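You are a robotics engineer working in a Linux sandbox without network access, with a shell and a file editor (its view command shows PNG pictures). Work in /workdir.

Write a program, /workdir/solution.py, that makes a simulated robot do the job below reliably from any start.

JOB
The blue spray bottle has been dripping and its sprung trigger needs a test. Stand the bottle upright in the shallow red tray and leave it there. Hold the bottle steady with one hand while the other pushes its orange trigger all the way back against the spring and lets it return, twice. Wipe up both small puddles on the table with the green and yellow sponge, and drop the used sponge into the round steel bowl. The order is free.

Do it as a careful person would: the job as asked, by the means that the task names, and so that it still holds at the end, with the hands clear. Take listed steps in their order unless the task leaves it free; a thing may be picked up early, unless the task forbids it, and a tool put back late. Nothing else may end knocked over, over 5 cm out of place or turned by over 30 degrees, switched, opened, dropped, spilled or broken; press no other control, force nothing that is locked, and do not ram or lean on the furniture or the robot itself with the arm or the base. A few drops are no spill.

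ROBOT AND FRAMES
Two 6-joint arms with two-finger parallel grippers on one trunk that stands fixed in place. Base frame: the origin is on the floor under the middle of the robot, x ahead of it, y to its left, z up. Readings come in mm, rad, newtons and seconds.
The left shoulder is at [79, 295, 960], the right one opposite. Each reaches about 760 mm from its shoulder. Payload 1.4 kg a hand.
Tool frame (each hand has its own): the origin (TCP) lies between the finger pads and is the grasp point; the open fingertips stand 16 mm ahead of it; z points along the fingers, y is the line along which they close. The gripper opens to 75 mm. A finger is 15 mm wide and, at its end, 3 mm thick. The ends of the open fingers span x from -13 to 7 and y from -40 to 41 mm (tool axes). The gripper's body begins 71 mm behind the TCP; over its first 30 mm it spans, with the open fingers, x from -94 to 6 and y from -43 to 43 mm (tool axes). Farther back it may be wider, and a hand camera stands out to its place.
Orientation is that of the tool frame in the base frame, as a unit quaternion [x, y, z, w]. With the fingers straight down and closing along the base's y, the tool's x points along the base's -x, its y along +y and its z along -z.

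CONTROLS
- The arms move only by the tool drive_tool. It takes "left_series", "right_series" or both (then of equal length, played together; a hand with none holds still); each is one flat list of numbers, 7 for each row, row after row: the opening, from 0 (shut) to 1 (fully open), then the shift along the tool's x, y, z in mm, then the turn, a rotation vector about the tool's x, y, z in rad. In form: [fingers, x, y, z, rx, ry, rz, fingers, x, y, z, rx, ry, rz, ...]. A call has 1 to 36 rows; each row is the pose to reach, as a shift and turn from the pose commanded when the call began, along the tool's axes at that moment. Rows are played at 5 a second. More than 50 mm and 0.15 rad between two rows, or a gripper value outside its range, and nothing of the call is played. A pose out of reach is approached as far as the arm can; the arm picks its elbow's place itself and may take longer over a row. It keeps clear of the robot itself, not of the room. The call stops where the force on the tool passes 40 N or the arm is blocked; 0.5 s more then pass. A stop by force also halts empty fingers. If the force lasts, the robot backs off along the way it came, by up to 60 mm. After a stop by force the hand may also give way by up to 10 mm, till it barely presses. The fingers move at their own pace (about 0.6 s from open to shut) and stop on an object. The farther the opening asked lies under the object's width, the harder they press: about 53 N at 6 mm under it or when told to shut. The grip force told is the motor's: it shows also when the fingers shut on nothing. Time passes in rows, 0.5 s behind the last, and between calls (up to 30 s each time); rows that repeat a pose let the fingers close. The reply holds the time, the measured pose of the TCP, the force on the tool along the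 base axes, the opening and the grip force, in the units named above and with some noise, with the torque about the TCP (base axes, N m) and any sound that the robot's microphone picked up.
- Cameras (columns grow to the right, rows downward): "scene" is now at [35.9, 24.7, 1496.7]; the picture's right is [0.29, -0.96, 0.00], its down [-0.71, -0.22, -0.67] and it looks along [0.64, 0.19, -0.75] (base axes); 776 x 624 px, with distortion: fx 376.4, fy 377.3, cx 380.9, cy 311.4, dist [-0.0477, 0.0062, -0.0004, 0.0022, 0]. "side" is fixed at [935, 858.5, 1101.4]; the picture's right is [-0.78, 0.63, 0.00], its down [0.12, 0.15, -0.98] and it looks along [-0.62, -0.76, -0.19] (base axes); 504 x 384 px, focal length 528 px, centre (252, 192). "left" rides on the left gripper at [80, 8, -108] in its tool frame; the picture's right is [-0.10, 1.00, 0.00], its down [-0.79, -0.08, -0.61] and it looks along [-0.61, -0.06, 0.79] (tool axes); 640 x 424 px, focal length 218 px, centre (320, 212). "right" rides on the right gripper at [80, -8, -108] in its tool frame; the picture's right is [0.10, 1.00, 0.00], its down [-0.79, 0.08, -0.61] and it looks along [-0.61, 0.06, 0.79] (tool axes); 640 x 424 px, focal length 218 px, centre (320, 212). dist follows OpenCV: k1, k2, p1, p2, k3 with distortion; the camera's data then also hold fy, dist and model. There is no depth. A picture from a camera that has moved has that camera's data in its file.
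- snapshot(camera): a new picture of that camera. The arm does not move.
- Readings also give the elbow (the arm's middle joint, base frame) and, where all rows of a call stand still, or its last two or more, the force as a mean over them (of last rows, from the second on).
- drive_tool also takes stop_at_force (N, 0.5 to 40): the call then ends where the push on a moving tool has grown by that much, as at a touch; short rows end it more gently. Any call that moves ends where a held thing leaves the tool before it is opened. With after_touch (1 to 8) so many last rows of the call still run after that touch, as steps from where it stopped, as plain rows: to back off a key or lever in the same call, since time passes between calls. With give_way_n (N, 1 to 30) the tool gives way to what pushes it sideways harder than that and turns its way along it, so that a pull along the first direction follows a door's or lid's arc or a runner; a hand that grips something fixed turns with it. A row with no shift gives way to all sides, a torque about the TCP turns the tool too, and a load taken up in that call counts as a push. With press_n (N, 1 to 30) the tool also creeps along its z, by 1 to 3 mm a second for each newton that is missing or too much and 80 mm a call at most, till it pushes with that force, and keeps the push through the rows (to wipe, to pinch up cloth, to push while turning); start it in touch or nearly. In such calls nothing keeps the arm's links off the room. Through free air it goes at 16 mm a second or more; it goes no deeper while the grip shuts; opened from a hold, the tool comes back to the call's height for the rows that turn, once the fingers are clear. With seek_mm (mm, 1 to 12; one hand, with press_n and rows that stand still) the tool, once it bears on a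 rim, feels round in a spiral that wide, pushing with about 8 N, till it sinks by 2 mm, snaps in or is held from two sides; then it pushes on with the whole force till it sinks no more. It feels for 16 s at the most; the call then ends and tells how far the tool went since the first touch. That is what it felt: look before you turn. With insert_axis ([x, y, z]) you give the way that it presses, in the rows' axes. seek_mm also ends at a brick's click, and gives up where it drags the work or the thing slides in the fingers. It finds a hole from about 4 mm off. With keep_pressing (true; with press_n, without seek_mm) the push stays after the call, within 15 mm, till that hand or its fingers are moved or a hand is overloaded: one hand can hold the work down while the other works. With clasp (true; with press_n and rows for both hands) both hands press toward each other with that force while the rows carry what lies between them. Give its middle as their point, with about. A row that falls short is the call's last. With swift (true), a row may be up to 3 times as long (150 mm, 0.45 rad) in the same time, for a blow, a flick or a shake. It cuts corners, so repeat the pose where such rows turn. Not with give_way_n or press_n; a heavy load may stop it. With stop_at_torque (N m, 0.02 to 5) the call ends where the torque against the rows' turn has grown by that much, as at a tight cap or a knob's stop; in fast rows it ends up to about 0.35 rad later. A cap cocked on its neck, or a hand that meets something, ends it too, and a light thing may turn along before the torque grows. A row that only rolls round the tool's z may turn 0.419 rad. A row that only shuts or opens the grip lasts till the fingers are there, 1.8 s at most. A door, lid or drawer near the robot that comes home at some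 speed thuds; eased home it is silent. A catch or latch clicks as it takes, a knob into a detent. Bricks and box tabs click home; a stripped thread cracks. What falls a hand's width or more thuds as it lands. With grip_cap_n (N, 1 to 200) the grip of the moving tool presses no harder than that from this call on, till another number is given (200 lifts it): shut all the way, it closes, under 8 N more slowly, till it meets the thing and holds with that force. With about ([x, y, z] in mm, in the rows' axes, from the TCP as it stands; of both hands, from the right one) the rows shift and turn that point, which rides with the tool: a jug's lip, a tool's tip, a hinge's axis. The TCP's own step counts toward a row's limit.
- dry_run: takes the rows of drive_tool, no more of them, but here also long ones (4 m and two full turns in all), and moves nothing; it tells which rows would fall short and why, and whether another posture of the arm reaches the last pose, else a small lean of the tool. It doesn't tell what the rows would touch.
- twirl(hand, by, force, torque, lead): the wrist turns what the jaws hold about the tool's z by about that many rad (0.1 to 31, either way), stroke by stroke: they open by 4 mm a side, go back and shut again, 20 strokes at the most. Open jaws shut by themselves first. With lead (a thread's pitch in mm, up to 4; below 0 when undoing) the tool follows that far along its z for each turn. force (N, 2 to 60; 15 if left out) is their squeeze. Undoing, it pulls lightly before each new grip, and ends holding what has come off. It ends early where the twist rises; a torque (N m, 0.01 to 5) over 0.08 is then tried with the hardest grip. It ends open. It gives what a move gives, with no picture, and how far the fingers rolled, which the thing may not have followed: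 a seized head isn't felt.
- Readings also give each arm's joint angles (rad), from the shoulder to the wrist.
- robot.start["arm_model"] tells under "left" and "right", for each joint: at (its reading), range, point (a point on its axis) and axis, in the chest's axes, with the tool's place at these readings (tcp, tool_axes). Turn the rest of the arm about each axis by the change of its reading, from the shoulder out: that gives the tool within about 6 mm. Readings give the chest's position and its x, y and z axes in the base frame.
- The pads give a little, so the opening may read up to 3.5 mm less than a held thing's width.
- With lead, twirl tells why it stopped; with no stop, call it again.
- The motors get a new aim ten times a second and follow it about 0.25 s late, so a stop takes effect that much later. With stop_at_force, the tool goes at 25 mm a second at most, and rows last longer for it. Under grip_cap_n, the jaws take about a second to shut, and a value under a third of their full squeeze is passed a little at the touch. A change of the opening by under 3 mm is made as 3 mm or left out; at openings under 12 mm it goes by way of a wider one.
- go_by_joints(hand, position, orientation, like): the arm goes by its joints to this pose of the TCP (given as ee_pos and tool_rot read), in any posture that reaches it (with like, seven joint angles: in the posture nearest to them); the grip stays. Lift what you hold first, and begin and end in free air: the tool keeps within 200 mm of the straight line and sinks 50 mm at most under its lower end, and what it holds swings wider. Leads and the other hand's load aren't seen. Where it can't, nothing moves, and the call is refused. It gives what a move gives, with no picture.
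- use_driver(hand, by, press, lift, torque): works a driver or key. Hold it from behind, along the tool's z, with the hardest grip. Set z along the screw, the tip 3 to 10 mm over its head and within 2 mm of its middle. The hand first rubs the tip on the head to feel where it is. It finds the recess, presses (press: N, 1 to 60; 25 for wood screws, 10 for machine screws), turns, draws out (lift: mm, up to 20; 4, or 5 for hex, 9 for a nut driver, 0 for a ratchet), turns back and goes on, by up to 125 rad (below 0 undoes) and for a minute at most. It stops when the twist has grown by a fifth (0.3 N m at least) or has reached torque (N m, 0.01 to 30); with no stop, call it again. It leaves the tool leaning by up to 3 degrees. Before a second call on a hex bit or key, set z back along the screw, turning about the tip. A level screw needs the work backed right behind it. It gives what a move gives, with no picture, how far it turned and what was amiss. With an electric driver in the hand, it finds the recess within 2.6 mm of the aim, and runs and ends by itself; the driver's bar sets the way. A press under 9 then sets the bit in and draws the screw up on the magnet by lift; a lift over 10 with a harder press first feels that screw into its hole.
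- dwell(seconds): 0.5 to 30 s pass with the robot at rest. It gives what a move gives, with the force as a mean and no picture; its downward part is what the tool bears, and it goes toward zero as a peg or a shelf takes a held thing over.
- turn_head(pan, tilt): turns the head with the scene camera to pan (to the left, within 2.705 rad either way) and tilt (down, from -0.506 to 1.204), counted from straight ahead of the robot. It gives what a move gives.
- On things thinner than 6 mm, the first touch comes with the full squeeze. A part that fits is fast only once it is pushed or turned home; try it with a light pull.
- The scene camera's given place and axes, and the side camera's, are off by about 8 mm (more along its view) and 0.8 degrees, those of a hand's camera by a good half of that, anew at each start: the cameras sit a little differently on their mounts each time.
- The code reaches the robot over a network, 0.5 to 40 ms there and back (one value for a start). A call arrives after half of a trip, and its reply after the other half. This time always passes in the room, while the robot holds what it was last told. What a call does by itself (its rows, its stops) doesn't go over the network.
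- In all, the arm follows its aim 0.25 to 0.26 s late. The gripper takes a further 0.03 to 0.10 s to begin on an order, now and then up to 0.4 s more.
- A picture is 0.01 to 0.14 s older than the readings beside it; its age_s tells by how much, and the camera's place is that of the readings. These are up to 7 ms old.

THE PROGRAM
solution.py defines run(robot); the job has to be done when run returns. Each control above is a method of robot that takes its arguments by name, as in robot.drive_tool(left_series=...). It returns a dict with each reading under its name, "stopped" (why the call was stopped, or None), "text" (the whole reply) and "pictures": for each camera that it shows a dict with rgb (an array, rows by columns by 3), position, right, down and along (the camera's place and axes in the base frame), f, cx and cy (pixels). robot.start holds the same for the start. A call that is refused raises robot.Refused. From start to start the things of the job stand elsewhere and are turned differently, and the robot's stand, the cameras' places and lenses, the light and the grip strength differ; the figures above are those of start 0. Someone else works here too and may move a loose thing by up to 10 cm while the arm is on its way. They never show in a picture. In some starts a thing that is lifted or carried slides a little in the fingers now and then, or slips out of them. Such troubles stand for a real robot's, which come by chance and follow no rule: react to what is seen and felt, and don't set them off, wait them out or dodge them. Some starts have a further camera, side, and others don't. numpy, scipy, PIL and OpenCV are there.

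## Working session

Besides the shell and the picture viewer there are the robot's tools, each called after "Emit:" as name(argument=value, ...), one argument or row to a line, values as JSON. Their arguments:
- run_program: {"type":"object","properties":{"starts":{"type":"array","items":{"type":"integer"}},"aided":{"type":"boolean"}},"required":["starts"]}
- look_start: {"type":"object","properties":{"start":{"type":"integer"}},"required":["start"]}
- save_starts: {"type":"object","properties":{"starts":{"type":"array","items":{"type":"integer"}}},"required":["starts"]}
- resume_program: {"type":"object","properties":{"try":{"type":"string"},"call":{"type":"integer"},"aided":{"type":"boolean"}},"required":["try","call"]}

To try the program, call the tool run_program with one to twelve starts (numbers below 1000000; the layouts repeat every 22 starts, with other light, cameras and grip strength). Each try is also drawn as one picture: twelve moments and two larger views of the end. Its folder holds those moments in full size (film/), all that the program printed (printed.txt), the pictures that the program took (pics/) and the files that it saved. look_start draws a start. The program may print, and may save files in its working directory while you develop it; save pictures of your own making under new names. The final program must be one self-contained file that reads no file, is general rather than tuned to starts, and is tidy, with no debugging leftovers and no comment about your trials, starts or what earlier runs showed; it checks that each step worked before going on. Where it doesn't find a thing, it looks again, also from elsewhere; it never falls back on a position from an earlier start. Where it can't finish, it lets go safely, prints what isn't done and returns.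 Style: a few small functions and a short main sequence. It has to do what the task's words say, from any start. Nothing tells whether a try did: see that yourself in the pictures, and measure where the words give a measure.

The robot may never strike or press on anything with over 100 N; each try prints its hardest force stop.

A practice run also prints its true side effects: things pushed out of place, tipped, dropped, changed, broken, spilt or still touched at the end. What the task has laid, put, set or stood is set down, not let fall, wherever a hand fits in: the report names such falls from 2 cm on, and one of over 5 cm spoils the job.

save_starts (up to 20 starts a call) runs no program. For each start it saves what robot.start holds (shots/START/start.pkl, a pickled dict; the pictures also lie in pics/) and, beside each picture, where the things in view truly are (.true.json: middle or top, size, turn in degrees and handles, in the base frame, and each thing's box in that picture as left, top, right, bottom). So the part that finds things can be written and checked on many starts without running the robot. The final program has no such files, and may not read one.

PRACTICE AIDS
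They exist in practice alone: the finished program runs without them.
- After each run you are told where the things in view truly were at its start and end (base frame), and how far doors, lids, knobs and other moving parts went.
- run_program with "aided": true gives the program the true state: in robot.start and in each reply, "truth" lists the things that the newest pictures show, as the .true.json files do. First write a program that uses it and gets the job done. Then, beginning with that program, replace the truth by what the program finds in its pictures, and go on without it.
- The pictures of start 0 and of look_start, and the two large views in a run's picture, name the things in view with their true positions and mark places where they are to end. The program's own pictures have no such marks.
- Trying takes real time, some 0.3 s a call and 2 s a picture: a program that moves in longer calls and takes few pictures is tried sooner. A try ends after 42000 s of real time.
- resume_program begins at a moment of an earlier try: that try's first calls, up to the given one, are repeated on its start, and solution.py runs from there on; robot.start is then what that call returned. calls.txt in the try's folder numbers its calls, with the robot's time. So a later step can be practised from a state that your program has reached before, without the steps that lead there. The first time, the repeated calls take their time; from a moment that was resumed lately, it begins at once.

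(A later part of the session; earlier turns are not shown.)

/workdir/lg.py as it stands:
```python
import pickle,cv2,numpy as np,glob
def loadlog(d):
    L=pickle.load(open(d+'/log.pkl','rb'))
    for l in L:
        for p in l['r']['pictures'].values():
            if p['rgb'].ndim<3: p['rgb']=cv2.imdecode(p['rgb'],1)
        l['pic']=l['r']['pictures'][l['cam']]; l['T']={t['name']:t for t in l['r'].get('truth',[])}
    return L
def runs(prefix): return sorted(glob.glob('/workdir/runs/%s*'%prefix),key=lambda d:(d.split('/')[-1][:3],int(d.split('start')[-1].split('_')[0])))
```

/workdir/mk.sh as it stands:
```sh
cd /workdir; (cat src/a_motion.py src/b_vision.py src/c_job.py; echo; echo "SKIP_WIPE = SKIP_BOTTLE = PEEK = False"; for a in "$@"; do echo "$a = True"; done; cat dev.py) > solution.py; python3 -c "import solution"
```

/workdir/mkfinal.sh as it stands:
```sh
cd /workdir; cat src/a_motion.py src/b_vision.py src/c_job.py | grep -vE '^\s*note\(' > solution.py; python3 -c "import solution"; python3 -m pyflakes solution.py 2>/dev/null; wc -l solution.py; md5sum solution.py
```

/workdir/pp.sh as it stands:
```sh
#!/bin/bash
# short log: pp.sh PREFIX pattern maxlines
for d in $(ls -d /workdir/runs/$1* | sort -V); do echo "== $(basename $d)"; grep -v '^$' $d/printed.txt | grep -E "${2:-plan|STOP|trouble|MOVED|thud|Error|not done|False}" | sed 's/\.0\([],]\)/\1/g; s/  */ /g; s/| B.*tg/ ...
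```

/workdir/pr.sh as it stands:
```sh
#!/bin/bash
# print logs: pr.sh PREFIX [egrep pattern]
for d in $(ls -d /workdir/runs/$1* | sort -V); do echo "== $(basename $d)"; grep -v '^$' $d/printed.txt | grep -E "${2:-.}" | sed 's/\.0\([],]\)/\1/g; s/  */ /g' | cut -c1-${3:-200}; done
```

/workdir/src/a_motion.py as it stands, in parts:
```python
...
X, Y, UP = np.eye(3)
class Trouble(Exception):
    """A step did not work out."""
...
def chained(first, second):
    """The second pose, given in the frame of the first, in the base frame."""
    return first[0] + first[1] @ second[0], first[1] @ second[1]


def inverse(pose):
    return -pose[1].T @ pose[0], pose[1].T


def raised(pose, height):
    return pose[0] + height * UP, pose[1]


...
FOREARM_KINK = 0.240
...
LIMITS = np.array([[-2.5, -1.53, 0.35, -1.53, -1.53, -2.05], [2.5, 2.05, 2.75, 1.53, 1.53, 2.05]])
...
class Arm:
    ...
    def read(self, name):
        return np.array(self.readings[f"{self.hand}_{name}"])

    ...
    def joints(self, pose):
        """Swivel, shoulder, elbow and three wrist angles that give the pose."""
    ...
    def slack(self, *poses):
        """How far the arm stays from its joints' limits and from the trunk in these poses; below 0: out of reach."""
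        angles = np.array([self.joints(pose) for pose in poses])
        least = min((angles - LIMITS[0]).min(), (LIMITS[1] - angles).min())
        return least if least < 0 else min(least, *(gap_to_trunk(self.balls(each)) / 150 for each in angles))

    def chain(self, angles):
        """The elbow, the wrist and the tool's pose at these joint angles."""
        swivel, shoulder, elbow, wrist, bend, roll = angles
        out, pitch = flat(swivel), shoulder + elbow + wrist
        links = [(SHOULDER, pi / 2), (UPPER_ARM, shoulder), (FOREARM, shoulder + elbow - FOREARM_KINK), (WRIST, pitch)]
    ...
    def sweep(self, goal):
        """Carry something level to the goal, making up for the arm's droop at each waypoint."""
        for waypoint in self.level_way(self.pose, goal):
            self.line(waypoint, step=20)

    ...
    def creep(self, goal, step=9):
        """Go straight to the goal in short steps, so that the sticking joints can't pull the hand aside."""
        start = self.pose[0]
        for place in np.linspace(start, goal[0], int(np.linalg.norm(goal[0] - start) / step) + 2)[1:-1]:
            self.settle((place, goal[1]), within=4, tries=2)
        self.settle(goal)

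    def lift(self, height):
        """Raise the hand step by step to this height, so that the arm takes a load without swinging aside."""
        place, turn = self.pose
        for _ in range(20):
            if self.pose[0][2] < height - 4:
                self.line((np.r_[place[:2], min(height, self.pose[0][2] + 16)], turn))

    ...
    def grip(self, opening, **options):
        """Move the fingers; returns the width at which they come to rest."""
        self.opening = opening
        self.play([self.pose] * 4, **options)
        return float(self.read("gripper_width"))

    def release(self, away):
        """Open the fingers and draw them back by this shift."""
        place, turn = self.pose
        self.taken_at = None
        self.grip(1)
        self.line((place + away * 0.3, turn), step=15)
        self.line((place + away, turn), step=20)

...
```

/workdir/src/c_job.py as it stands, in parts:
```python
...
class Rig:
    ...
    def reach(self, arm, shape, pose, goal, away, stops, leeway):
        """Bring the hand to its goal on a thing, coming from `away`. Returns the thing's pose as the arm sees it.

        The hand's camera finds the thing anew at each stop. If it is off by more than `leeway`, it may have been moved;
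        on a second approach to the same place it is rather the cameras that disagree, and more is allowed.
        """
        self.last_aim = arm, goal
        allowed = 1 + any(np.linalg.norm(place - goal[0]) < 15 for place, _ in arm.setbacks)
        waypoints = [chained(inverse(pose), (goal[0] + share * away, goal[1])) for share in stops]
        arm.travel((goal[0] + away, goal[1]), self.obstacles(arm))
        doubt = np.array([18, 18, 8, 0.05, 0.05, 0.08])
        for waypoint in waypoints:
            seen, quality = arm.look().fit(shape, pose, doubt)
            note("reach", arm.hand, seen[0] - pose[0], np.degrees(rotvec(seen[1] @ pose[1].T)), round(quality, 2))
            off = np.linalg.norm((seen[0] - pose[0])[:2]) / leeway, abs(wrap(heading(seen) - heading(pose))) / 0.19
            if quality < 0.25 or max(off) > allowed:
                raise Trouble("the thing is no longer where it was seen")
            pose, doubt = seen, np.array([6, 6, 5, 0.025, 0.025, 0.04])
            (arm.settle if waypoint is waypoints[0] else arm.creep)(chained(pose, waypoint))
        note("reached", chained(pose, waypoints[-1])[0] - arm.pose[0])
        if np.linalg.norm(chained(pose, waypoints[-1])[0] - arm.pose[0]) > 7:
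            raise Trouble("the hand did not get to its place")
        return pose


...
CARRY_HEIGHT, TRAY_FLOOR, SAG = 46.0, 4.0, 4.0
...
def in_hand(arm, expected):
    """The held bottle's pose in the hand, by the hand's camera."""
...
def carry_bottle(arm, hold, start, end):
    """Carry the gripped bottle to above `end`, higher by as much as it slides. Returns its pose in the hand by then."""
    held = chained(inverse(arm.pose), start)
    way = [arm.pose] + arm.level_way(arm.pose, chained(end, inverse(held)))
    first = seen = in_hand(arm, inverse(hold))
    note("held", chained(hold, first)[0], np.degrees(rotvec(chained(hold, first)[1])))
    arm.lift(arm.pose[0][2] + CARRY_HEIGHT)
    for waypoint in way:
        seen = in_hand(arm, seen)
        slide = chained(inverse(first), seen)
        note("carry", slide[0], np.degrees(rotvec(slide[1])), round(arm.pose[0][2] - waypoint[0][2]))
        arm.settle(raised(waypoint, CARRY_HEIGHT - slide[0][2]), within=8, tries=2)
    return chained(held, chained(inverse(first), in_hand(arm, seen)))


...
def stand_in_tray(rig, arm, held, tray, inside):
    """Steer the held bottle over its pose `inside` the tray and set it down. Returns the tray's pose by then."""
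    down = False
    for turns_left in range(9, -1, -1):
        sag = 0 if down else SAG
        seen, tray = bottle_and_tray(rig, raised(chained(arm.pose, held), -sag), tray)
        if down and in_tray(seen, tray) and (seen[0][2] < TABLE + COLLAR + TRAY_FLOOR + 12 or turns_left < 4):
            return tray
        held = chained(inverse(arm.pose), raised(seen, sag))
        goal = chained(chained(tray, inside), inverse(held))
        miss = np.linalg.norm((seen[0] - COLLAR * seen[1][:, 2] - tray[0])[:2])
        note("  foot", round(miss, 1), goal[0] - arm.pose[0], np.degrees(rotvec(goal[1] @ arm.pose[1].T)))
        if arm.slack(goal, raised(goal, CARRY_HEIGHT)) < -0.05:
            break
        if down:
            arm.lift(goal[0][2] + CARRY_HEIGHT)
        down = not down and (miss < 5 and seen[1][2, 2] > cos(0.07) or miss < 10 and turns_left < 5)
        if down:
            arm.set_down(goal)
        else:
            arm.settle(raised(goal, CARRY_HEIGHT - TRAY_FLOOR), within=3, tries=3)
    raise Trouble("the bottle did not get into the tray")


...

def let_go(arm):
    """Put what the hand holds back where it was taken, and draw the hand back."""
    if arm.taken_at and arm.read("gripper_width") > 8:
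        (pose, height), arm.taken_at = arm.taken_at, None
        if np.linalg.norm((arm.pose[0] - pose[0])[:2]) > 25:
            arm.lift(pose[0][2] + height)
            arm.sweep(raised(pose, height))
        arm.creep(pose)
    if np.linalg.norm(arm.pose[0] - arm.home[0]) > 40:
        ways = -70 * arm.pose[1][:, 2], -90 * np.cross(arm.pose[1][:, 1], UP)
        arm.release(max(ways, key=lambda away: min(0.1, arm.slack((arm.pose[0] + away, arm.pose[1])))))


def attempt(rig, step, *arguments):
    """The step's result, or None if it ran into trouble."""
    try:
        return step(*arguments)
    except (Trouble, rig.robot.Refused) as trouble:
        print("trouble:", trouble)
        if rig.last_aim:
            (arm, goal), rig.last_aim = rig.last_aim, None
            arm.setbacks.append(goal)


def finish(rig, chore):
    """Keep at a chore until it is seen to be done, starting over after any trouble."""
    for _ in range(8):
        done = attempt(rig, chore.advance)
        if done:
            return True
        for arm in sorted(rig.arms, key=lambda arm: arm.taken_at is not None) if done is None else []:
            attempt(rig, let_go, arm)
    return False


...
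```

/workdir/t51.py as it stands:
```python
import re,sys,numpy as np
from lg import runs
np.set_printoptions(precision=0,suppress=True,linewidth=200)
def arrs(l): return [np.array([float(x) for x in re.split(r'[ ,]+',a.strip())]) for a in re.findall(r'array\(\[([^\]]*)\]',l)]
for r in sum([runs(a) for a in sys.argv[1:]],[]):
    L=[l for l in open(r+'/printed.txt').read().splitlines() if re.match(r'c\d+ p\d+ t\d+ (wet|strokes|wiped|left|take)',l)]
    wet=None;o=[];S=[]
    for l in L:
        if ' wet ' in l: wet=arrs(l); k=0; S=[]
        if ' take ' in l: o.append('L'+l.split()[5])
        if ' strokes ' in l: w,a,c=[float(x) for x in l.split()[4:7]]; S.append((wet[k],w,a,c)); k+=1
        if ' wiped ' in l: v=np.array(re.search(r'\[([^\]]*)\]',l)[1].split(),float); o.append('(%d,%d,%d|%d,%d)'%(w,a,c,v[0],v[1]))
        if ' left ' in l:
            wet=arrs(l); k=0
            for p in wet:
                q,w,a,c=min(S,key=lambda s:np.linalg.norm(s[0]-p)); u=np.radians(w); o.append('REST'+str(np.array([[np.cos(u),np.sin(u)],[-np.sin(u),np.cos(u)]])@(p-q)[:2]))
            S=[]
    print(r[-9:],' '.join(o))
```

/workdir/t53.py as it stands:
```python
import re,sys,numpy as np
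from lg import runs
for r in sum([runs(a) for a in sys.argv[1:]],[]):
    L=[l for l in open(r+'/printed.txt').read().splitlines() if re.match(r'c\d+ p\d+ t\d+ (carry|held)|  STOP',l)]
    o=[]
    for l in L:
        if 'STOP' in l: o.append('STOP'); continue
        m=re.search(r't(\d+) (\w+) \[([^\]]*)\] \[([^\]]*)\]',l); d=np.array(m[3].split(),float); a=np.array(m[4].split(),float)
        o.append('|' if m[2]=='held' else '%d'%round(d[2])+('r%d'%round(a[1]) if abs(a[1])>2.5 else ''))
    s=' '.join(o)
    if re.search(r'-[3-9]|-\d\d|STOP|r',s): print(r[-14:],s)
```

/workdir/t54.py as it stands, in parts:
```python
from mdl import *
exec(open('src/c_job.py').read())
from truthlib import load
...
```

```bash
cd /workdir && cp -r src src_v7 && python3 - <<'E'
def edit(p,pairs):
    s=open(p).read()
    for a,b in pairs:
        assert s.count(a)==1,(a,s.count(a)); s=s.replace(a,b)
    open(p,'w').write(s)
edit('src/a_motion.py',[
('''        """How far the arm stays from its joints' limits and from the trunk in these poses; below 0: out of reach."""
        angles = np.array([self.joints(pose) for pose in poses])
        least = min((angles - LIMITS[0]).min(), (LIMITS[1] - angles).min())
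''','''        """How far the arm stays from its joints' limits and from the trunk in these poses; below 0: out of reach.

        The stretched elbow counts by the reach that is left, some 130 mm as one rad.
        """
        angles = np.array([self.joints(pose) for pose in poses])
        over_lowest, bend = angles - LIMITS[0], angles[:, 2] - FOREARM_KINK
        over_lowest[:, 2] = np.where(bend > 0, 1 - np.cos(bend), bend) - 0.006
        least = min(over_lowest.min(), (LIMITS[1] - angles).min())
''')])
E
python3 t54.py
```

```text
2002 r4 tw0 ask0.0 202/0.53 56/0.77 first 185/0.37 =0.03
2003 r3 tw0 ask0.0 164/0.70 50/0.47 first 117/0.57 =0.24
2004 r3 tw0 ask0.0 104/0.88 80/0.93 then 146/0.49 =0.00
2005 l9 tw0 askinf 11/1.00 240/0.34 =1.85 || l8 tw0 ask0.0 179/0.62 71/0.85 first 144/0.49 =0.37
2006 r7 tw0 askinf 125/0.23 167/0.62 then 132/0.52 =1.06 || r7 tw0 ask0.0 167/0.62 68/0.49 =0.00
2007 r9 tw3 askinf 126/0.51 58/0.69 =1.78 || l8 tw0 ask0.0 137/0.85 59/0.88 first 195/0.34 =0.08
2008 r6 tw0 ask0.3 99/0.06 77/0.23 then 175/0.41 =1.09
2009 r3 tw1 ask0.3 81/0.30 30/0.14 then 114/0.54 =1.22
2010 r7 tw2 ask0.3 75/0.23 81/0.49 then 207/0.32 =1.20
2011 r8 tw0 ask0.0 59/0.41 154/0.75 first 70/0.73 =0.14
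2012 r7 tw0 ask0.0 84/0.60 91/0.60 then 225/0.27 =0.47
2013 r7 tw0 askinf 116/0.63 68/0.56 then 67/0.63 =1.00 || r8 tw0 ask0.0 129/0.90 106/0.60 =0.00
2014 r4 tw3 ask0.0 95/0.48 58/0.63 then 151/0.48 =0.77
2015 r9 tw0 askinf 209/0.49 35/1.15 then 159/0.44 =1.51 || r9 tw0 ask0.3 35/1.15 70/0.48 =0.37
2016 r9 tw0 ask1.3 207/0.51 33/0.76 then 131/0.53 =1.39
2017 r7 tw0 ask0.0 134/0.58 85/0.53 first 127/0.53 =0.00
2018 r7 tw0 ask0.0 65/0.48 44/0.35 then 241/0.24 =0.51
2019 r8 tw0 ask0.0 88/0.83 123/0.93 then 230/0.26 =0.62
2020 r2 tw4 askinf 77/0.16 94/0.50 then 221/0.27 =2.83 || l4 tw0 ask0.3 93/0.66 13/1.02 =0.75
2021 r8 tw2 ask0.0 61/0.25 79/0.89 then 92/0.66 =0.51
2022 r7 tw0 ask0.0 61/0.55 66/0.56 then 157/0.46 =0.01
2023 r8 tw1 ask0.0 77/0.27 105/0.96 then 171/0.42 =0.51
```

```bash
cd /workdir && python3 - <<'E'
def edit(p,pairs):
    s=open(p).read()
    for a,b in pairs:
        assert s.count(a)==1,(a,s.count(a)); s=s.replace(a,b)
    open(p,'w').write(s)
s=open('src/c_job.py').read()
old=s[s.index("def let_go(arm):"):s.index("def attempt(")]
edit('src/c_job.py',[
(old,'''def put_back(arm):
    """Put what the hand holds back where it was taken."""
    if arm.taken_at and arm.read("gripper_width") > 8:
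        pose, height = arm.taken_at
        if np.linalg.norm((arm.pose[0] - pose[0])[:2]) > 25:
            arm.lift(pose[0][2] + height)
            arm.sweep(raised(pose, height))
        arm.creep(pose)


def let_go(arm):
    """Open the hand and draw it back."""
    if arm.opening < 1 or np.linalg.norm(arm.pose[0] - arm.home[0]) > 40:
        ways = -70 * arm.pose[1][:, 2], -90 * np.cross(arm.pose[1][:, 1], UP)
        arm.release(max(ways, key=lambda away: min(0.1, arm.slack((arm.pose[0] + away, arm.pose[1])))))


'''),
('''            attempt(rig, let_go, arm)
''','''            for step in (put_back, put_back, let_go):
                attempt(rig, step, arm)
'''),
('''        doubt = np.array([18, 18, 8, 0.05, 0.05, 0.08])
''','''        if arm.read("gripper_width") < 70 and arm.grip(1) < 70:
            raise Trouble(f"the {arm.hand} hand does not open")
        doubt = np.array([18, 18, 8, 0.05, 0.05, 0.08])
'''),
('''    for waypoint in way:
        seen = in_hand(arm, seen)
        slide = chained(inverse(first), seen)
''','''    for count, waypoint in enumerate(way):
        seen = in_hand(arm, seen)
        slide = chained(inverse(first), seen)
        arm.taken_at = raised(way[0], -slide[0][2]), CARRY_HEIGHT
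        if slide[0][2] < -15 and count < len(way) / 3:
            raise Trouble("the bottle has slid too far to be carried on")
'''),
("if arm.slack(goal, raised(goal, CARRY_HEIGHT)) < -0.05:","if arm.slack(goal, raised(goal, CARRY_HEIGHT)) < -0.12:"),
])
E
sed -n '/^def carry_bottle/,/^def bottle_and_tray/p;/^def finish/,$p' src/c_job.py; cat exp_moved.py
```

```text
def carry_bottle(arm, hold, start, end):
    """Carry the gripped bottle to above `end`, higher by as much as it slides. Returns its pose in the hand by then."""
    held = chained(inverse(arm.pose), start)
    way = [arm.pose] + arm.level_way(arm.pose, chained(end, inverse(held)))
    first = seen = in_hand(arm, inverse(hold))
    note("held", chained(hold, first)[0], np.degrees(rotvec(chained(hold, first)[1])))
    arm.lift(arm.pose[0][2] + CARRY_HEIGHT)
    for count, waypoint in enumerate(way):
        seen = in_hand(arm, seen)
        slide = chained(inverse(first), seen)
        arm.taken_at = raised(way[0], -slide[0][2]), CARRY_HEIGHT
        if slide[0][2] < -15 and count < len(way) / 3:
            raise Trouble("the bottle has slid too far to be carried on")
        note("carry", slide[0], np.degrees(rotvec(slide[1])), round(arm.pose[0][2] - waypoint[0][2]))
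        arm.settle(raised(waypoint, CARRY_HEIGHT - slide[0][2]), within=8, tries=2)
    return chained(held, chained(inverse(first), in_hand(arm, seen)))


def bottle_and_tray(rig, bottle, tray):
def finish(rig, chore):
    """Keep at a chore until it is seen to be done, starting over after any trouble."""
    for _ in range(8):
        done = attempt(rig, chore.advance)
        if done:
            return True
        for arm in sorted(rig.arms, key=lambda arm: arm.taken_at is not None) if done is None else []:
            for step in (put_back, put_back, let_go):
                attempt(rig, step, arm)
    return False


def run(robot):
    rig = Rig(robot)
    attempt(rig, rig.prepare)
    left = [chore for chore in (Wiping(rig), Bottling(rig)) if not finish(rig, chore)]
    for chore in left:
        if not finish(rig, chore):
            print("not done:", chore.name)
    attempt(rig, rig.park)

_seek = Rig.seek
STATE = dict(phase='wipe', n={})
def seek(self, finder, view, name):
    found = _seek(self, finder, view, name)
    if 'rng' not in STATE: STATE['rng'] = np.random.default_rng(int(abs(SPY[0].start['left_ee_pos'][0] * 1000)))
    rng = STATE['rng']; key = (STATE['phase'], name); k = STATE['n'][key] = STATE['n'].get(key, 0) + 1
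    when = {('wipe', 'sponge'): (1,), ('wipe', 'bowl'): (1, 2), ('bottle', 'bottle'): (1,), ('bottle', 'tray'): (1, 2)}.get(key, ())
    if k in when and not (name == 'bowl' and STATE.get('held')) and not (name == 'tray' and STATE.get('placed')):
        if key not in STATE:
            for _ in range(50):
                d = rng.uniform(30, 100) * flat(rng.uniform(0, 6.3)); p = (found if name == 'bowl' else found[0]) + d
                if 370 < p[0] < 570 and (name != 'tray' or np.linalg.norm((p - self.bottle[0])[:2]) > 115): break
            STATE[key] = d, rng.uniform(-0.5, 0.5)
        d, a = STATE[key]
        print('   FAKE', name, d, round(np.degrees(a)))
        return found + d if name == 'bowl' else (found[0] + d, rot(UP * a) @ found[1])
    return found
Rig.seek = seek
_adv = Bottling.advance
def adv(self):
    if STATE['phase'] == 'bottle' and not STATE.get('placed'): self.tray = None
    STATE['phase'] = 'bottle'
    return _adv(self)
Bottling.advance = adv
_ib = Wiping.into_bowl
def ib(self):
    STATE['held'] = True; return _ib(self)
Wiping.into_bowl = ib
_st = stand_in_tray
def stand_in_tray(*a):
    STATE['placed'] = True; return _st(*a)
```

```bash
cd /workdir && python3 - <<'E'
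p='src/c_job.py'; s=open(p).read()
a="""        arm.creep(pose)


def let_go"""
assert s.count(a)==1
s=s.replace(a,"""        arm.creep(pose)
    arm.taken_at = None


def let_go""")
open(p,'w').write(s)
E
bash mk.sh; cat >> solution.py <<'E'
# fault injection: first arrival at the tray is given up
_st = stand_in_tray
ONCE = []
def stand_in_tray(*a):
    if not ONCE:
        ONCE.append(1); raise Trouble("injected")
    return _st(*a)
E
```

```text
(no output)
```

Emit:
run_program(
  starts=[264,17,1008,1009,1032,3021],
  aided=true,
)

```text
start 264: the program ran to its end; ended at 212 s after 191 calls; force stops 0; side effects: none; picture: runs/037_start264/film.png
truly, at the start (base frame, mm): spray bottle middle [420.0, -103.0, 872.0], turned -177.0 degrees; red scrap tray middle [555.0, -55.0, 771.0], turned -110.0 degrees; glass cleaner bottle trigger middle [451.0, -101.0, 940.0], turned to -0.0 degrees (shut 0.0, open 20.0); sponge middle [469.0, 268.0, 776.0]; rinse bowl middle [536.0, 453.0, 791.0], turned 124.0 degrees; steel dish middle [500.0, -500.0, 771.0], turned -90.0 degrees; pierced flasher leaf middle [501.0, -500.0, 765.0], turned -88.0 degrees; spoilt leaf middle [539.0, -49.0, 765.0], turned -102.0 degrees
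truly, at the end (base frame, mm): spray bottle middle [562.0, -47.0, 877.0], turned -114.0 degrees; red scrap tray middle [555.0, -55.0, 771.0], turned -110.0 degrees; glass cleaner bottle trigger middle [575.0, -19.0, 945.0], turned to -0.0 degrees (shut 0.0, open 20.0); sponge middle [531.0, 462.0, 782.0]; rinse bowl middle [536.0, 453.0, 791.0], turned 124.0 degrees; steel dish middle [500.0, -500.0, 771.0], turned -90.0 degrees; pierced flasher leaf middle [501.0, -500.0, 765.0], turned -88.0 degrees
truly, parts that move: glass cleaner bottle trigger turns from 0 (shut) to 20 (open) degrees: -0 at the start, -0 to 20 on the way, -0 at the end; right tackle box latch turns from 0 (shut) to 80 (open) degrees: -0 at the start, -0 to -0 on the way, -0 at the end; left tackle box latch turns from 0 (shut) to 80 (open) degrees: -0 at the start, -0 to -0 on the way, -0 at the end

start 17: the program ran to its end; ended at 250 s after 228 calls; force stops 0; side effects: none; picture: runs/037_start17/film.png
truly, at the start (base frame, mm): spray bottle middle [537.0, -362.0, 872.0], turned 28.0 degrees; red scrap tray middle [463.0, -90.0, 771.0], turned -139.0 degrees; glass cleaner bottle trigger middle [510.0, -377.0, 940.0], turned to -0.0 degrees (shut 0.0, open 20.0); sponge middle [420.0, 218.0, 776.0]; rinse bowl middle [461.0, 433.0, 791.0], turned -114.0 degrees; steel dish middle [500.0, -550.0, 771.0], turned -90.0 degrees; pierced flasher leaf middle [501.0, -550.0, 765.0], turned -88.0 degrees; spoilt leaf middle [452.0, -77.0, 765.0], turned -131.0 degrees; spoilt leaf middle [475.0, -104.0, 765.0], turned 54.0 degrees
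truly, at the end (base frame, mm): spray bottle middle [471.0, -86.0, 877.0], turned 44.0 degrees; red scrap tray middle [464.0, -90.0, 771.0], turned -139.0 degrees; glass cleaner bottle trigger middle [449.0, -107.0, 945.0], turned to -0.0 degrees (shut 0.0, open 20.0); sponge middle [464.0, 431.0, 780.0]; rinse bowl middle [461.0, 433.0, 791.0], turned -114.0 degrees; steel dish middle [500.0, -550.0, 771.0], turned -90.0 degrees; pierced flasher leaf middle [501.0, -550.0, 765.0], turned -88.0 degrees
truly, parts that move: glass cleaner bottle trigger turns from 0 (shut) to 20 (open) degrees: -0 at the start, -0 to 20 on the way, -0 at the end

start 1008: the program ran to its end; ended at 273 s after 252 calls; force stops 0; side effects: none; picture: runs/037_start1008/film.png
truly, at the start (base frame, mm): spray bottle middle [407.0, -364.0, 872.0], turned -103.0 degrees; red scrap tray middle [460.0, -197.0, 771.0], turned 108.0 degrees; glass cleaner bottle trigger middle [413.0, -334.0, 940.0], turned to -0.0 degrees (shut 0.0, open 20.0); sponge middle [317.0, 162.0, 776.0]; rinse bowl middle [435.0, 378.0, 791.0], turned -118.0 degrees; spoilt leaf middle [442.0, -203.0, 765.0], turned -59.0 degrees; spoilt leaf middle [476.0, -192.0, 765.0], turned 116.0 degrees; marker cap middle [625.0, -96.0, 780.0], turned -169.0 degrees; marker pen middle [616.0, -44.0, 779.0], turned -169.0 degrees
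truly, at the end (base frame, mm): spray bottle middle [471.0, -216.0, 877.0], turned 107.0 degrees; red scrap tray middle [460.0, -197.0, 771.0], turned 108.0 degrees; glass cleaner bottle trigger middle [480.0, -246.0, 945.0], turned to -0.0 degrees (shut 0.0, open 20.0); sponge middle [434.0, 382.0, 780.0]; rinse bowl middle [435.0, 378.0, 791.0], turned -118.0 degrees; steel dish middle [400.0, -550.0, 771.0], turned -90.0 degrees; pierced flasher leaf middle [401.0, -550.0, 765.0], turned -88.0 degrees; spoilt leaf middle [442.0, -203.0, 764.0], turned -59.0 degrees; spoilt leaf middle [476.0, -192.0, 764.0], turned 116.0 degrees
truly, parts that move: glass cleaner bottle trigger turns from 0 (shut) to 20 (open) degrees: -0 at the start, -0 to 20 on the way, -0 at the end; left tackle box latch turns from 0 (shut) to 80 (open) degrees: -0 at the start, -0 to -0 on the way, -0 at the end

start 1009: the program ran to its end; ended at 244 s after 215 calls; force stops 0; side effects: none; picture: runs/037_start1009/film.png
truly, at the start (base frame, mm): spray bottle middle [464.0, -419.0, 872.0], turned 60.0 degrees; red scrap tray middle [547.0, -185.0, 771.0], turned -149.0 degrees; glass cleaner bottle trigger middle [448.0, -446.0, 940.0], turned to -0.0 degrees (shut 0.0, open 20.0); sponge middle [473.0, 81.0, 776.0]; rinse bowl middle [521.0, 329.0, 791.0], turned 88.0 degrees; spoilt leaf middle [538.0, -170.0, 765.0], turned -141.0 degrees; steel dish middle [550.0, -650.0, 771.0], turned -90.0 degrees; pierced flasher leaf middle [551.0, -650.0, 765.0], turned -88.0 degrees
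truly, at the end (base frame, mm): spray bottle middle [550.0, -184.0, 877.0], turned 32.0 degrees; red scrap tray middle [548.0, -184.0, 771.0], turned -149.0 degrees; glass cleaner bottle trigger middle [524.0, -200.0, 945.0], turned to -0.0 degrees (shut 0.0, open 20.0); sponge middle [526.0, 338.0, 782.0]; rinse bowl middle [521.0, 329.0, 791.0], turned 88.0 degrees
truly, parts that move: glass cleaner bottle trigger turns from 0 (shut) to 20 (open) degrees: -0 at the start, -0 to 20 on the way, -0 at the end

start 1032: the program ran to its end; ended at 213 s after 195 calls; force stops 0; side effects: none; picture: runs/037_start1032/film.png
truly, at the start (base frame, mm): spray bottle middle [513.0, -359.0, 872.0], turned 0.0 degrees; red scrap tray middle [488.0, -134.0, 771.0], turned -160.0 degrees; glass cleaner bottle trigger middle [483.0, -359.0, 940.0], turned to -0.0 degrees (shut 0.0, open 20.0); sponge middle [444.0, 143.0, 776.0]; rinse bowl middle [423.0, 363.0, 791.0], turned -28.0 degrees; steel dish middle [450.0, -600.0, 771.0], turned -90.0 degrees; pierced flasher leaf middle [451.0, -600.0, 765.0], turned -88.0 degrees; spoilt leaf middle [482.0, -118.0, 765.0], turned -152.0 degrees; spoilt leaf middle [495.0, -152.0, 765.0], turned 33.0 degrees
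truly, at the end (base frame, mm): spray bottle middle [499.0, -136.0, 877.0], turned 20.0 degrees; red scrap tray middle [490.0, -133.0, 771.0], turned -161.0 degrees; glass cleaner bottle trigger middle [470.0, -147.0, 945.0], turned to -0.0 degrees (shut 0.0, open 20.0); sponge middle [417.0, 364.0, 781.0]; rinse bowl middle [423.0, 363.0, 791.0], turned -28.0 degrees; steel dish middle [450.0, -600.0, 771.0], turned -90.0 degrees; pierced flasher leaf middle [451.0, -600.0, 765.0], turned -88.0 degrees
truly, parts that move: glass cleaner bottle trigger turns from 0 (shut) to 20 (open) degrees: -0 at the start, -0 to 20 on the way, -0 at the end

start 3021: the program ran to its end; ended at 279 s after 257 calls; force stops 0; side effects: none; picture: runs/037_start3021/film.png
truly, at the start (base frame, mm): spray bottle middle [452.0, -404.0, 872.0], turned 90.0 degrees; red scrap tray middle [496.0, -139.0, 771.0], turned 99.0 degrees; glass cleaner bottle trigger middle [452.0, -434.0, 940.0], turned to -0.0 degrees (shut 0.0, open 20.0); sponge middle [455.0, 145.0, 776.0]; rinse bowl middle [479.0, 317.0, 791.0], turned -157.0 degrees; steel dish middle [500.0, -600.0, 771.0], turned -90.0 degrees; pierced flasher leaf middle [501.0, -600.0, 765.0], turned -88.0 degrees; spoilt leaf middle [478.0, -142.0, 765.0], turned -68.0 degrees; spoilt leaf middle [513.0, -136.0, 765.0], turned 107.0 degrees
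truly, at the end (base frame, mm): spray bottle middle [491.0, -137.0, 877.0], turned -81.0 degrees; red scrap tray middle [498.0, -138.0, 771.0], turned 98.0 degrees; glass cleaner bottle trigger middle [486.0, -107.0, 945.0], turned to -0.0 degrees (shut 0.0, open 20.0); sponge middle [479.0, 323.0, 780.0]; rinse bowl middle [479.0, 317.0, 791.0], turned -157.0 degrees; steel dish middle [500.0, -600.0, 771.0], turned -90.0 degrees; pierced flasher leaf middle [501.0, -600.0, 765.0], turned -88.0 degrees
truly, parts that move: glass cleaner bottle trigger turns from 0 (shut) to 20 (open) degrees: -0 at the start, -0 to 20 on the way, -0 at the end
```

```bash
cd /workdir && ./pp.sh 037 'plan|take|STOP|trouble|MOVED|thud|Error|not done|False' 12 | cut -c1-110; python3 t53.py 037; python3 t51.py 037
```

```text
== 037_start17
c7 p4 t6 take 24 0.65 13.0
 MOVED c51 t70 sponge [463 430 788] [464 431 780] tilt None yaw None hand at 20
c56 p10 t74 plan right hold 8 twist 0 to [ 463 -100.3 934 ] -139 tray 0.0 then 0.35 343 
trouble: injected
c110 p22 t125 plan right hold 9 twist 0 to [ 463 -100.3 934 ] -139 tray 0.0 then 0.37 325 
 STOP 129 stopped in row 1 (right hand): the held thing left the tool; the commanded pose is now the measured 
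 MOVED c129 t144 spray bottle [ 527 -361 874] [ 519 -360 872] tilt 0 yaw 27.0 hand at 130
trouble: stopped in row 1 (right hand): the held thing left the tool; the commanded pose is now the measured o
c134 p26 t150 plan right hold 7 twist 0 to [ 463 -100.3 934 ] -139 tray 0.0 then 0.35 325 
trouble: the bottle's head was missed
c149 p29 t169 plan right hold 7 twist 4 to [ 463 -100.3 934 ] -139 tray 0.0 then 1.05 325 
== 037_start264
c7 p4 t5 take 12 0.55 11.0
 MOVED c49 t66 sponge [532 463 794] [531 462 782] tilt None yaw None hand at 15
c54 p10 t71 plan right hold 4 twist 0 to [542.6 -57.4 934 ] 67 tray 0.0 first 0.03 325 
trouble: injected
c142 p26 t164 plan right hold 4 twist 0 to [542.6 -57.4 934 ] 67 tray 0.0 None 0.0 325 
== 037_start1008
c7 p4 t6 take 269 0.35 7.0
 MOVED c56 t75 sponge [432 378 789] [434 382 780] tilt None yaw None hand at 19
c61 p10 t79 plan right hold 2 twist 4 to [358 -50 930] 0 spot inf then 2.31 271 
c152 p28 t175 plan left hold 4 twist 0 to [ 458 -180.6 934 ] -72 tray 0.0 None 0.03 163 
trouble: injected
c201 p38 t223 plan left hold 4 twist 4 to [ 458 -180.6 934 ] -72 tray 0.0 None 0.73 181 
== 037_start1009
c7 p4 t7 take 43 0.75 60.6
 MOVED c56 t76 sponge [525 342 801] [526 338 782] tilt None yaw None hand at 17
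c61 p10 t81 plan right hold 8 twist 2 to [ 548.3 -172.8 934 ] -149 tray 0.0 then 0.41 271 
 MOVED c84 t106 spray bottle [ 458 -421 891] [ 452 -422 873] tilt 1 yaw 46.0 hand at 136
 STOP 85 stopped in row 1 (right hand): the held thing left the tool; the commanded pose is now the measured o
trouble: stopped in row 1 (right hand): the held thing left the tool; the commanded pose is now the measured o
c90 p14 t114 plan right hold 9 twist 0 to [ 548.3 -172.8 934 ] -149 tray 0.0 then 0.02 307 
trouble: injected
c137 p25 t161 plan right hold 7 twist 0 to [ 548.3 -172.8 934 ] -149 tray 0.0 then 0.34 307 
== 037_start1032
c7 p4 t6 take 278 0.55 41.1
c63 p10 t80 plan right hold 7 twist 0 to [ 497.7 -145.4 934 ] -160 tray 0.0 then 0.0 397 
trouble: injected
c111 p21 t127 plan right hold 8 twist 0 to [ 497.7 -145.4 934 ] -160 tray 0.0 then 0.0 379 
== 037_start3021
c7 p4 t6 take 4 0.65 13.7
 MOVED c53 t71 sponge [476 323 793] [479 323 780] tilt None yaw None hand at 21
c58 p10 t76 plan right hold 3 twist 1 to [ 493.8 -133.1 934 ] 89 tray 0.3 then 1.31 253 
trouble: injected
c121 p25 t137 plan right hold 3 twist 3 to [ 493.8 -133.1 934 ] 89 tray 0.3 then 1.52 271 
c217 p48 t239 plan left hold 9 twist 3 to [ 493.8 -133.1 934 ] 99 tray 0.0 None 1.11 379 
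ns/037_start17 | 0 0 -1 0 0 0 0 | STOP | 0 0 0 1 2 2 2
s/037_start264 | 0 0 0 3r-3 4r-5 | 1 1 0 3r-3 5r-5
/037_start1008 | 1 2 1 1 0 0 0 | 0 0 2 3r-4 3r-3 | 1r-3 1r-4 1r-4 1r-4
/037_start1009 | STOP | 0 -1 0 -1 0 0 | 0 0 0 0 -1 -4
/037_start3021 | 1 1 1 2 1 0 -6 -5 -5 -9 | 2 3 -2 -5 -6 -6 -5 -11r-3 -11 | 0 0
7_start17 L0.65 (-76,-10,0|18,45) (-14,0,0|21,20)
_start264 L0.55 (-55,0,0|27,40) (-8,0,0|18,20)
start1008 L0.35 (1,10,0|19,18) (-35,0,0|17,15)
start1009 L0.75 (-35,0,22|23,21) (-19,-20,0|22,19)
start1032 L0.55 (-68,-10,0|23,43) (-4,0,0|27,20)
start3021 L0.65 (-2,0,0|27,18) (-4,0,22|25,13)
```

```bash
cd /workdir && ./pr.sh 037_start17 | awk '/c134/,/c165/' | cut -c1-150; ./pr.sh 037_start3021 | awk '/c15[5-9]|c16[0-9]/,/c21[7-9].*plan/' | grep -v 'reach \|carry' | cut -c1-170;  python3 - <<'E'
from lg import *
for r,lo,hi in (('037_start17',25,30),('037_start3021',36,49)):
    L=loadlog('runs/'+r); print([(i,l['cam'],l['tag'],round(l['st']['right_gripper_width'])) for i,l in enumerate(L) if lo<=i<hi])
E
```

```text
c134 p26 t150 bottle [ 519.7 -363.6 930. ] -156 tray [ 463. -100.3 760. ] 41 | B [519, -359, 872] 27.0 tilt 0 z 760.0
c134 p26 t150 plan right hold 7 twist 0 to [ 463. -100.3 934. ] -139 tray 0.0 then 0.35 325 | B [519, -359, 872] 27.0 tilt 0 z 760.0
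c136 p27 t155 reach right [ 8.1 11.7 -14.6] [-0.7 2.8 1.4] 0.64 | B [519, -359, 872] 27.0 tilt 0 z 760.0
c139 p28 t157 reach right [ 0.6 -0.3 1.5] [-0.3 0. 0.2] 0.65 | B [519, -359, 872] 27.0 tilt 0 z 760.0
c143 p28 t161 reached [-0.3 0.2 -0.2] | B [519, -359, 872] 27.0 tilt 0 z 760.0
trouble: the bottle's head was missed
c149 p29 t169 bottle [ 519.9 -363.7 930. ] -156 tray [ 463. -100.3 760. ] 41 | B [519, -359, 872] 26.0 tilt 0 z 760.0
c149 p29 t169 plan right hold 7 twist 4 to [ 463. -100.3 934. ] -139 tray 0.0 then 1.05 325 | B [519, -359, 872] 26.0 tilt 0 z 760.0
c151 p30 t173 reach right [ 8.3 8.2 -13. ] [-1.3 2.9 0.1] 0.62 | B [519, -359, 872] 26.0 tilt 0 z 760.0
c153 p31 t175 reach right [ 5. 1. -1.4] [-0.4 -0.1 0.7] 0.62 | B [519, -359, 872] 26.0 tilt 0 z 760.0
c159 p31 t180 reached [0.9 0.4 1. ] | B [519, -359, 872] 26.0 tilt 0 z 760.0
c161 p32 t181 held [ 4.6 -1.3 1.5] [ 0.1 -1.4 -0.7] | B [519, -361, 873] 5.0 tilt 1 z 760.0
c167 p33 t185 carry [0.3 0.6 0.1] [-0. 0.2 -0. ] 46 | B [517, -360, 917] 5.0 tilt 1 z 804.0
c168 p34 t185 carry [0.2 0.6 0.1] [ 0.1 0.1 -0. ] 45 | B [517, -360, 917] 5.0 tilt 1 z 804.0
c170 p35 t187 carry [0.5 0.3 0.2] [ 0. 0.2 -0. ] 47 | B [508, -317, 920] 11.0 tilt 1 z 807.0
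c172 p36 t189 carry [1. 0.7 1. ] [0. 0.5 0. ] 44 | B [496, -273, 918] 17.0 tilt 1 z 805.0
c174 p37 t191 carry [1.2 1.3 1.6] [-0.3 0.8 -0.9] 43 | B [487, -230, 918] 23.0 tilt 2 z 805.0
c176 p38 t192 carry [1.4 1.4 1.6] [-0.4 1.1 -1.1] 44 | B [477, -186, 918] 30.0 tilt 2 z 805.0
c178 p39 t194 carry [1.3 1.8 1.5] [-0.5 0.8 -1.3] 49 | B [464, -142, 924] 36.0 tilt 2 z 810.0
c181 p41 t196 aim 0.45 [ 462.6 -103.9 978.5] [0. 0. 0.] [ 1.1 -1.6 -141.6] | B [461, -97, 923] 42.0 tilt 2 z 809.0 T [463, -90]
c181 p41 t196 foot 7.0 [ -0. 3.7 -48.5] [0.9 1.2 2.5] | B [461, -97, 923] 42.0 tilt 2 z 809.0
c183 p42 t198 aim 0.44 [462.7 -98.1 972.9] [0. 0. 0.] [ 0.2 -0.3 -138.1] | B [459, -91, 918] 44.0 tilt 1 z 805.0 T [463, -90]
c183 p42 t198 foot 1.8 [ 0.6 -2.4 -42.9] [ 0.2 0.2 -0.9] | B [459, -91, 918] 44.0 tilt 1 z 805.0
c190 p42 t204 down [42.9 37.7 19.7 8.7 2.5 2.3 2. 1.8] [-0. -0.4 1.8] | B [459, -92, 878] 43.0 tilt 1 z 764.0 T [463, -90]
c191 p43 t204 aim 0.44 [461. -99.9 935.2] [0. 0. 0.] [ 0.5 0.8 -139.7] | B [459, -92, 878] 43.0 tilt 1 z 764.0 T [463, -90]
c193 p44 t209 reach left [2.6 6.6 4.7] [-2.1 0.1 -4.1] 0.68 | B [460, -92, 878] 43.0 tilt 1 z 764.0
c197 p45 t212 reach left [0.3 4.6 0.3] [-0.4 0.1 0.3] 0.74 | B [460, -92, 878] 43.0 tilt 1 z 764.0
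c200 p46 t215 reach left [-2.5 0. -1.1] [0. 0.3 1.1] 0.77 | B [460, -92, 878] 43.0 tilt 1 z 764.0
c203 p46 t218 reached [-0.3 0.2 -0.1] | B [460, -92, 878] 43.0 tilt 1 z 764.0
 SOUND 204 ['heard: click']
c204 p46 t220 pinch 48.8 37.8 True | B [459, -93, 878] 45.0 tilt 1 z 765.0 tg 20.0
c209 p47 t224 reach left [6.5 7. 5.6] [-2.2 -0.7 -3. ] 0.7 | B [464, -90, 878] 44.0 tilt 2 z 764.0
c212 p48 t227 reach left [-0.5 6.4 -0.7] [-0.3 0.1 0.2] 0.74 | B [464, -90, 878] 44.0 tilt 2 z 764.0
c215 p49 t229 reach left [-0.2 2.3 -1.2] [0.2 0.6 0.8] 0.77 | B [464, -90, 878] 44.0 tilt 2 z 764.0
c218 p49 t232 reached [-0.3 -0. 0.7] | B [464, -90, 878] 44.0 tilt 2 z 764.0
 SOUND 219 ['heard: click']
c219 p49 t234 pinch 46.0 39.2 True | B [464, -91, 878] 44.0 tilt 1 z 764.0 tg 20.0
c228 p50 t250 bottle [476.4 -93.6 930. ] -136 tray [ 463. -100.3 760. ] 41 | B [471, -86, 877] 44.0 tilt 0 z 765.0
calls 228 real 480
c157 p39 t169 aim 0.42 [ 505.7 -123.5 981.5] [0. 0. 0.] [-4.5 -2.6 90.2] | B [510, -122, 923] -91.0 tilt 5 z 807.0 T [496, -139]
c157 p39 t169 foot 26.1 [ -8.8 -10.5 -51.3] [ 1.2 4.5 -1.3] | B [510, -122, 923] -91.0 tilt 5 z 807.0
c161 p40 t173 aim 0.44 [ 491.7 -130.6 966.7] [0. 0. 0.] [ 0.2 0.2 89.2] | B [493, -128, 907] -92.0 tilt 0 z 794.0 T [496, -139]
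c161 p40 t173 foot 3.7 [ 1.9 -2.6 -36.7] [ 0. -0.3 -0.2] | B [493, -128, 907] -92.0 tilt 0 z 794.0
c168 p40 t179 down [36.7 30.5 20.9 12.7 7.7 7.1 6.9 6.1] [-1. -0.3 6.1] | B [495, -131, 878] -93.0 tilt 1 z 765.0 T [496, -139]
c169 p41 t179 aim 0.41 [ 491.2 -133.4 939.5] [0. 0. 0.] [-0.3 -0.3 87.4] | B [495, -131, 878] -93.0 tilt 1 z 765.0 T [496, -139]
c187 p44 t200 reached [ 0.7 0.4 -0.4] | B [500, -129, 878] -93.0 tilt 2 z 765.0
 SOUND 188 ['heard: click']
c188 p44 t202 pinch 49.8 34.1 True | B [500, -125, 878] -93.0 tilt 2 z 764.0 tg 20.0
c207 p47 t219 reached [0.3 0.8 1.8] | B [503, -127, 878] -93.0 tilt 2 z 764.0
 SOUND 208 ['heard: click']
c208 p47 t221 pinch 50.6 32.2 True | B [502, -121, 880] -93.0 tilt 3 z 765.0 tg 20.0
c217 p48 t239 bottle [ 513.7 -127.8 930. ] 86 tray [ 493.8 -133.1 760. ] 99 | B [510, -124, 877] -93.0 tilt 0 z 765.0
c217 p48 t239 plan left hold 9 twist 3 to [ 493.8 -133.1 934. ] 99 tray 0.0 None 1.11 379 | B [510, -124, 877] -93.0 tilt 0 z 765.0
[(25, 'scene', 'held c134', 75), (26, 'right', 'plan c136', 75), (27, 'right', 'reach c139', 75), (28, 'scene', 'reached c149', 75), (29, 'right', 'plan c151', 75)]
[(36, 'right', 'carry c154', 24), (37, 'right', 'carry c156', 24), (38, 'scene', 'carry c157', 24), (39, 'scene', '  foot c161', 24), (40, 'scene', 'down c169', 24), (41, 'left', 'aim c171', 24), (42, 'left', 'reach c176', 24), (43, 'left', 'reach c182', 24), (44, 'left', 'pinch c193', 24), (45, 'left', 'reach c197', 24), (46, 'left', 'reach c201', 24), (47, 'scene', 'pinch c217', 75), (48, 'left', 'plan c219', 75)]
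```

```bash
cd /workdir && sed -n '142,147p;158,161p' runs/037_start17/calls.txt | tr '\n' ';'; echo; sed -n 128,133p runs/037_start17/calls.txt | tr '\n' ';'; cat > exp_grip.py <<'E'
import numpy as np
def run(robot):
    print({k: robot.start[k] for k in ('right_gripper_width', 'right_gripper_force', 'time_s')}, robot.start['text'][:600])
    for i in range(2):
        r = robot.drive_tool(right_series=[0,0,0,0,0,0,0]*3)
        print(r['time_s'], r['right_gripper_width'], r['right_gripper_force'])
E
cp solution.py /tmp/sol_inj.py; cp exp_grip.py solution.py
```

```text
142 160.1 s drive_tool;143 160.8 s drive_tool;144 162.4 s drive_tool;145 164.1 s drive_tool;146 165.0 s drive_tool;147 166.3 s drive_tool;158 179.1 s drive_tool;159 179.8 s drive_tool;160 181.3 s drive_tool;161 181.3 s snapshot;
128 143.0 s drive_tool;129 143.9 s drive_tool;130 145.4 s drive_tool;131 146.3 s drive_tool;132 147.4 s drive_tool;133 150.2 s drive_tool;
```

Emit:
resume_program(
  try="037_start17",
  call=144,
  aided=true,
)

```text
start 17: the program ran to its end; ended at 165 s after 2 calls; force stops 0; side effects: spray is still touched; picture: runs/038_start17/film.png
truly, at the start (base frame, mm): spray bottle middle [537.0, -362.0, 872.0], turned 28.0 degrees; red scrap tray middle [463.0, -90.0, 771.0], turned -139.0 degrees; glass cleaner bottle trigger middle [510.0, -377.0, 940.0], turned to -0.0 degrees (shut 0.0, open 20.0); sponge middle [420.0, 218.0, 776.0]; rinse bowl middle [461.0, 433.0, 791.0], turned -114.0 degrees; steel dish middle [500.0, -550.0, 771.0], turned -90.0 degrees; pierced flasher leaf middle [501.0, -550.0, 765.0], turned -88.0 degrees; spoilt leaf middle [452.0, -77.0, 765.0], turned -131.0 degrees; spoilt leaf middle [475.0, -104.0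, 765.0], turned 54.0 degrees
truly, at the end (base frame, mm): spray bottle middle [519.0, -359.0, 872.0], turned 26.0 degrees; red scrap tray middle [463.0, -90.0, 771.0], turned -139.0 degrees; glass cleaner bottle trigger middle [492.0, -373.0, 940.0], turned to -0.0 degrees (shut 0.0, open 20.0); sponge middle [464.0, 431.0, 780.0]; rinse bowl middle [461.0, 433.0, 791.0], turned -114.0 degrees; steel dish middle [500.0, -550.0, 771.0], turned -90.0 degrees; pierced flasher leaf middle [501.0, -550.0, 765.0], turned -88.0 degrees; spoilt leaf middle [475.0, -104.0, 765.0], turned 54.0 degrees; iron stand middle [695.0, -555.0, 787.0], turned -90.0 degrees; soldering iron middle [812.0, -397.0, 782.0], turned -90.0 degrees; marked disc middle [800.0, -250.0, 773.0], turned -90.0 degrees; spoilt leaf middle [452.0, -77.0, 765.0], turned -131.0 degrees; marker cap middle [725.0, -96.0, 780.0], turned -169.0 degrees; teak board middle [800.0, -165.0, 766.0], turned -90.0 degrees; marker pen middle [716.0, -44.0, 779.0], turned -169.0 degrees; brass wool middle [705.0, -715.0, 785.0], turned -70.0 degrees
truly, parts that move: glass cleaner bottle trigger turns from 0 (shut) to 20 (open) degrees: -0 at the start, -0 to -0 on the way, -0 at the end
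{'right_gripper_width': 31.0, 'right_gripper_force': 51.2, 'time_s': 162.4} time_s: 162.4
left_ee_pos: [201.8, 418.9, 1015.6]
left_tool_rot: [-0.296, 0.955, 0.002, 0.009]
left_ft_force: [-0.2, 1.2, -0.8]
left_mean force: [0.06, -0.27, 0.08]
left_wrist_torque: [-0.01, 0.0, 0.04]
left_gripper_width: 75.0
left_gripper_force: 0.0
left_joint angles: [-0.682, -0.171, 0.0, 1.836, 1.459, 1.567, -0.08]
left_elbow: [41.0, 283.9, 1220.0]
right_ee_pos: [530.3, -350.9, 951.0]
right_tool_rot: [-0.213, 0.949, 0.054, 0.225]
right_ft_force: [-5.8, 0.2, -0.1]
right_mean force: [-4.0, 0.2, 0.16]
right_wrist_torque: [0.04, -0.06, 0.04]
right_gripper_width: 31.0
right_gripper_force: 51.2

163.5 31.0 51.0
164.6 31.0 51.4
```

```bash
cd /workdir && cp final_v1.py solution.py && ./pr.sh 037_start17 'reach right|held|plan' | head -16 | cut -c1-110; cat > exp_grip.py <<'E'
def run(robot):
    robot.snapshot(camera="right"); robot.snapshot(camera="scene")
E
cp exp_grip.py solution.py
```

```text
== 037_start17
c56 p10 t74 plan right hold 8 twist 0 to [ 463. -100.3 934. ] -139 tray 0.0 then 0.35 343 | B [537, -362, 872]
c58 p11 t80 reach right [ 8.6 11.4 -10.2] [0.7 0.3 3. ] 0.73 | B [537, -362, 872] 28.0 tilt 0 z 760.0
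c63 p12 t84 reach right [1.8 0.3 1.1] [ 0.2 0.3 -0. ] 0.76 | B [537, -362, 872] 28.0 tilt 0 z 760.0
c72 p13 t91 held [ 1.5 -0.1 2.9] [-0.3 0.2 0.4] | B [538, -363, 872] 28.0 tilt 0 z 760.0
c110 p22 t125 plan right hold 9 twist 0 to [ 463. -100.3 934. ] -139 tray 0.0 then 0.37 325 | B [537, -362, 87
c112 p23 t130 reach right [ 12.7 12.7 -10.9] [ 1.6 -1. 2.8] 0.75 | B [537, -362, 872] 28.0 tilt 0 z 760.0
c117 p24 t134 reach right [1.9 0.2 1.7] [-0.2 0.3 -0.7] 0.76 | B [537, -362, 872] 28.0 tilt 0 z 760.0
c126 p25 t141 held [ 0.7 -0.3 -0.2] [-0.2 -0.5 0. ] | B [538, -362, 872] 28.0 tilt 0 z 760.0
 STOP 129 stopped in row 1 (right hand): the held thing left the tool; the commanded pose is now the measured 
trouble: stopped in row 1 (right hand): the held thing left the tool; the commanded pose is now the measured o
c134 p26 t150 plan right hold 7 twist 0 to [ 463. -100.3 934. ] -139 tray 0.0 then 0.35 325 | B [519, -359, 87
c136 p27 t155 reach right [ 8.1 11.7 -14.6] [-0.7 2.8 1.4] 0.64 | B [519, -359, 872] 27.0 tilt 0 z 760.0
c139 p28 t157 reach right [ 0.6 -0.3 1.5] [-0.3 0. 0.2] 0.65 | B [519, -359, 872] 27.0 tilt 0 z 760.0
c149 p29 t169 plan right hold 7 twist 4 to [ 463. -100.3 934. ] -139 tray 0.0 then 1.05 325 | B [519, -359, 87
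c151 p30 t173 reach right [ 8.3 8.2 -13. ] [-1.3 2.9 0.1] 0.62 | B [519, -359, 872] 26.0 tilt 0 z 760.0
```

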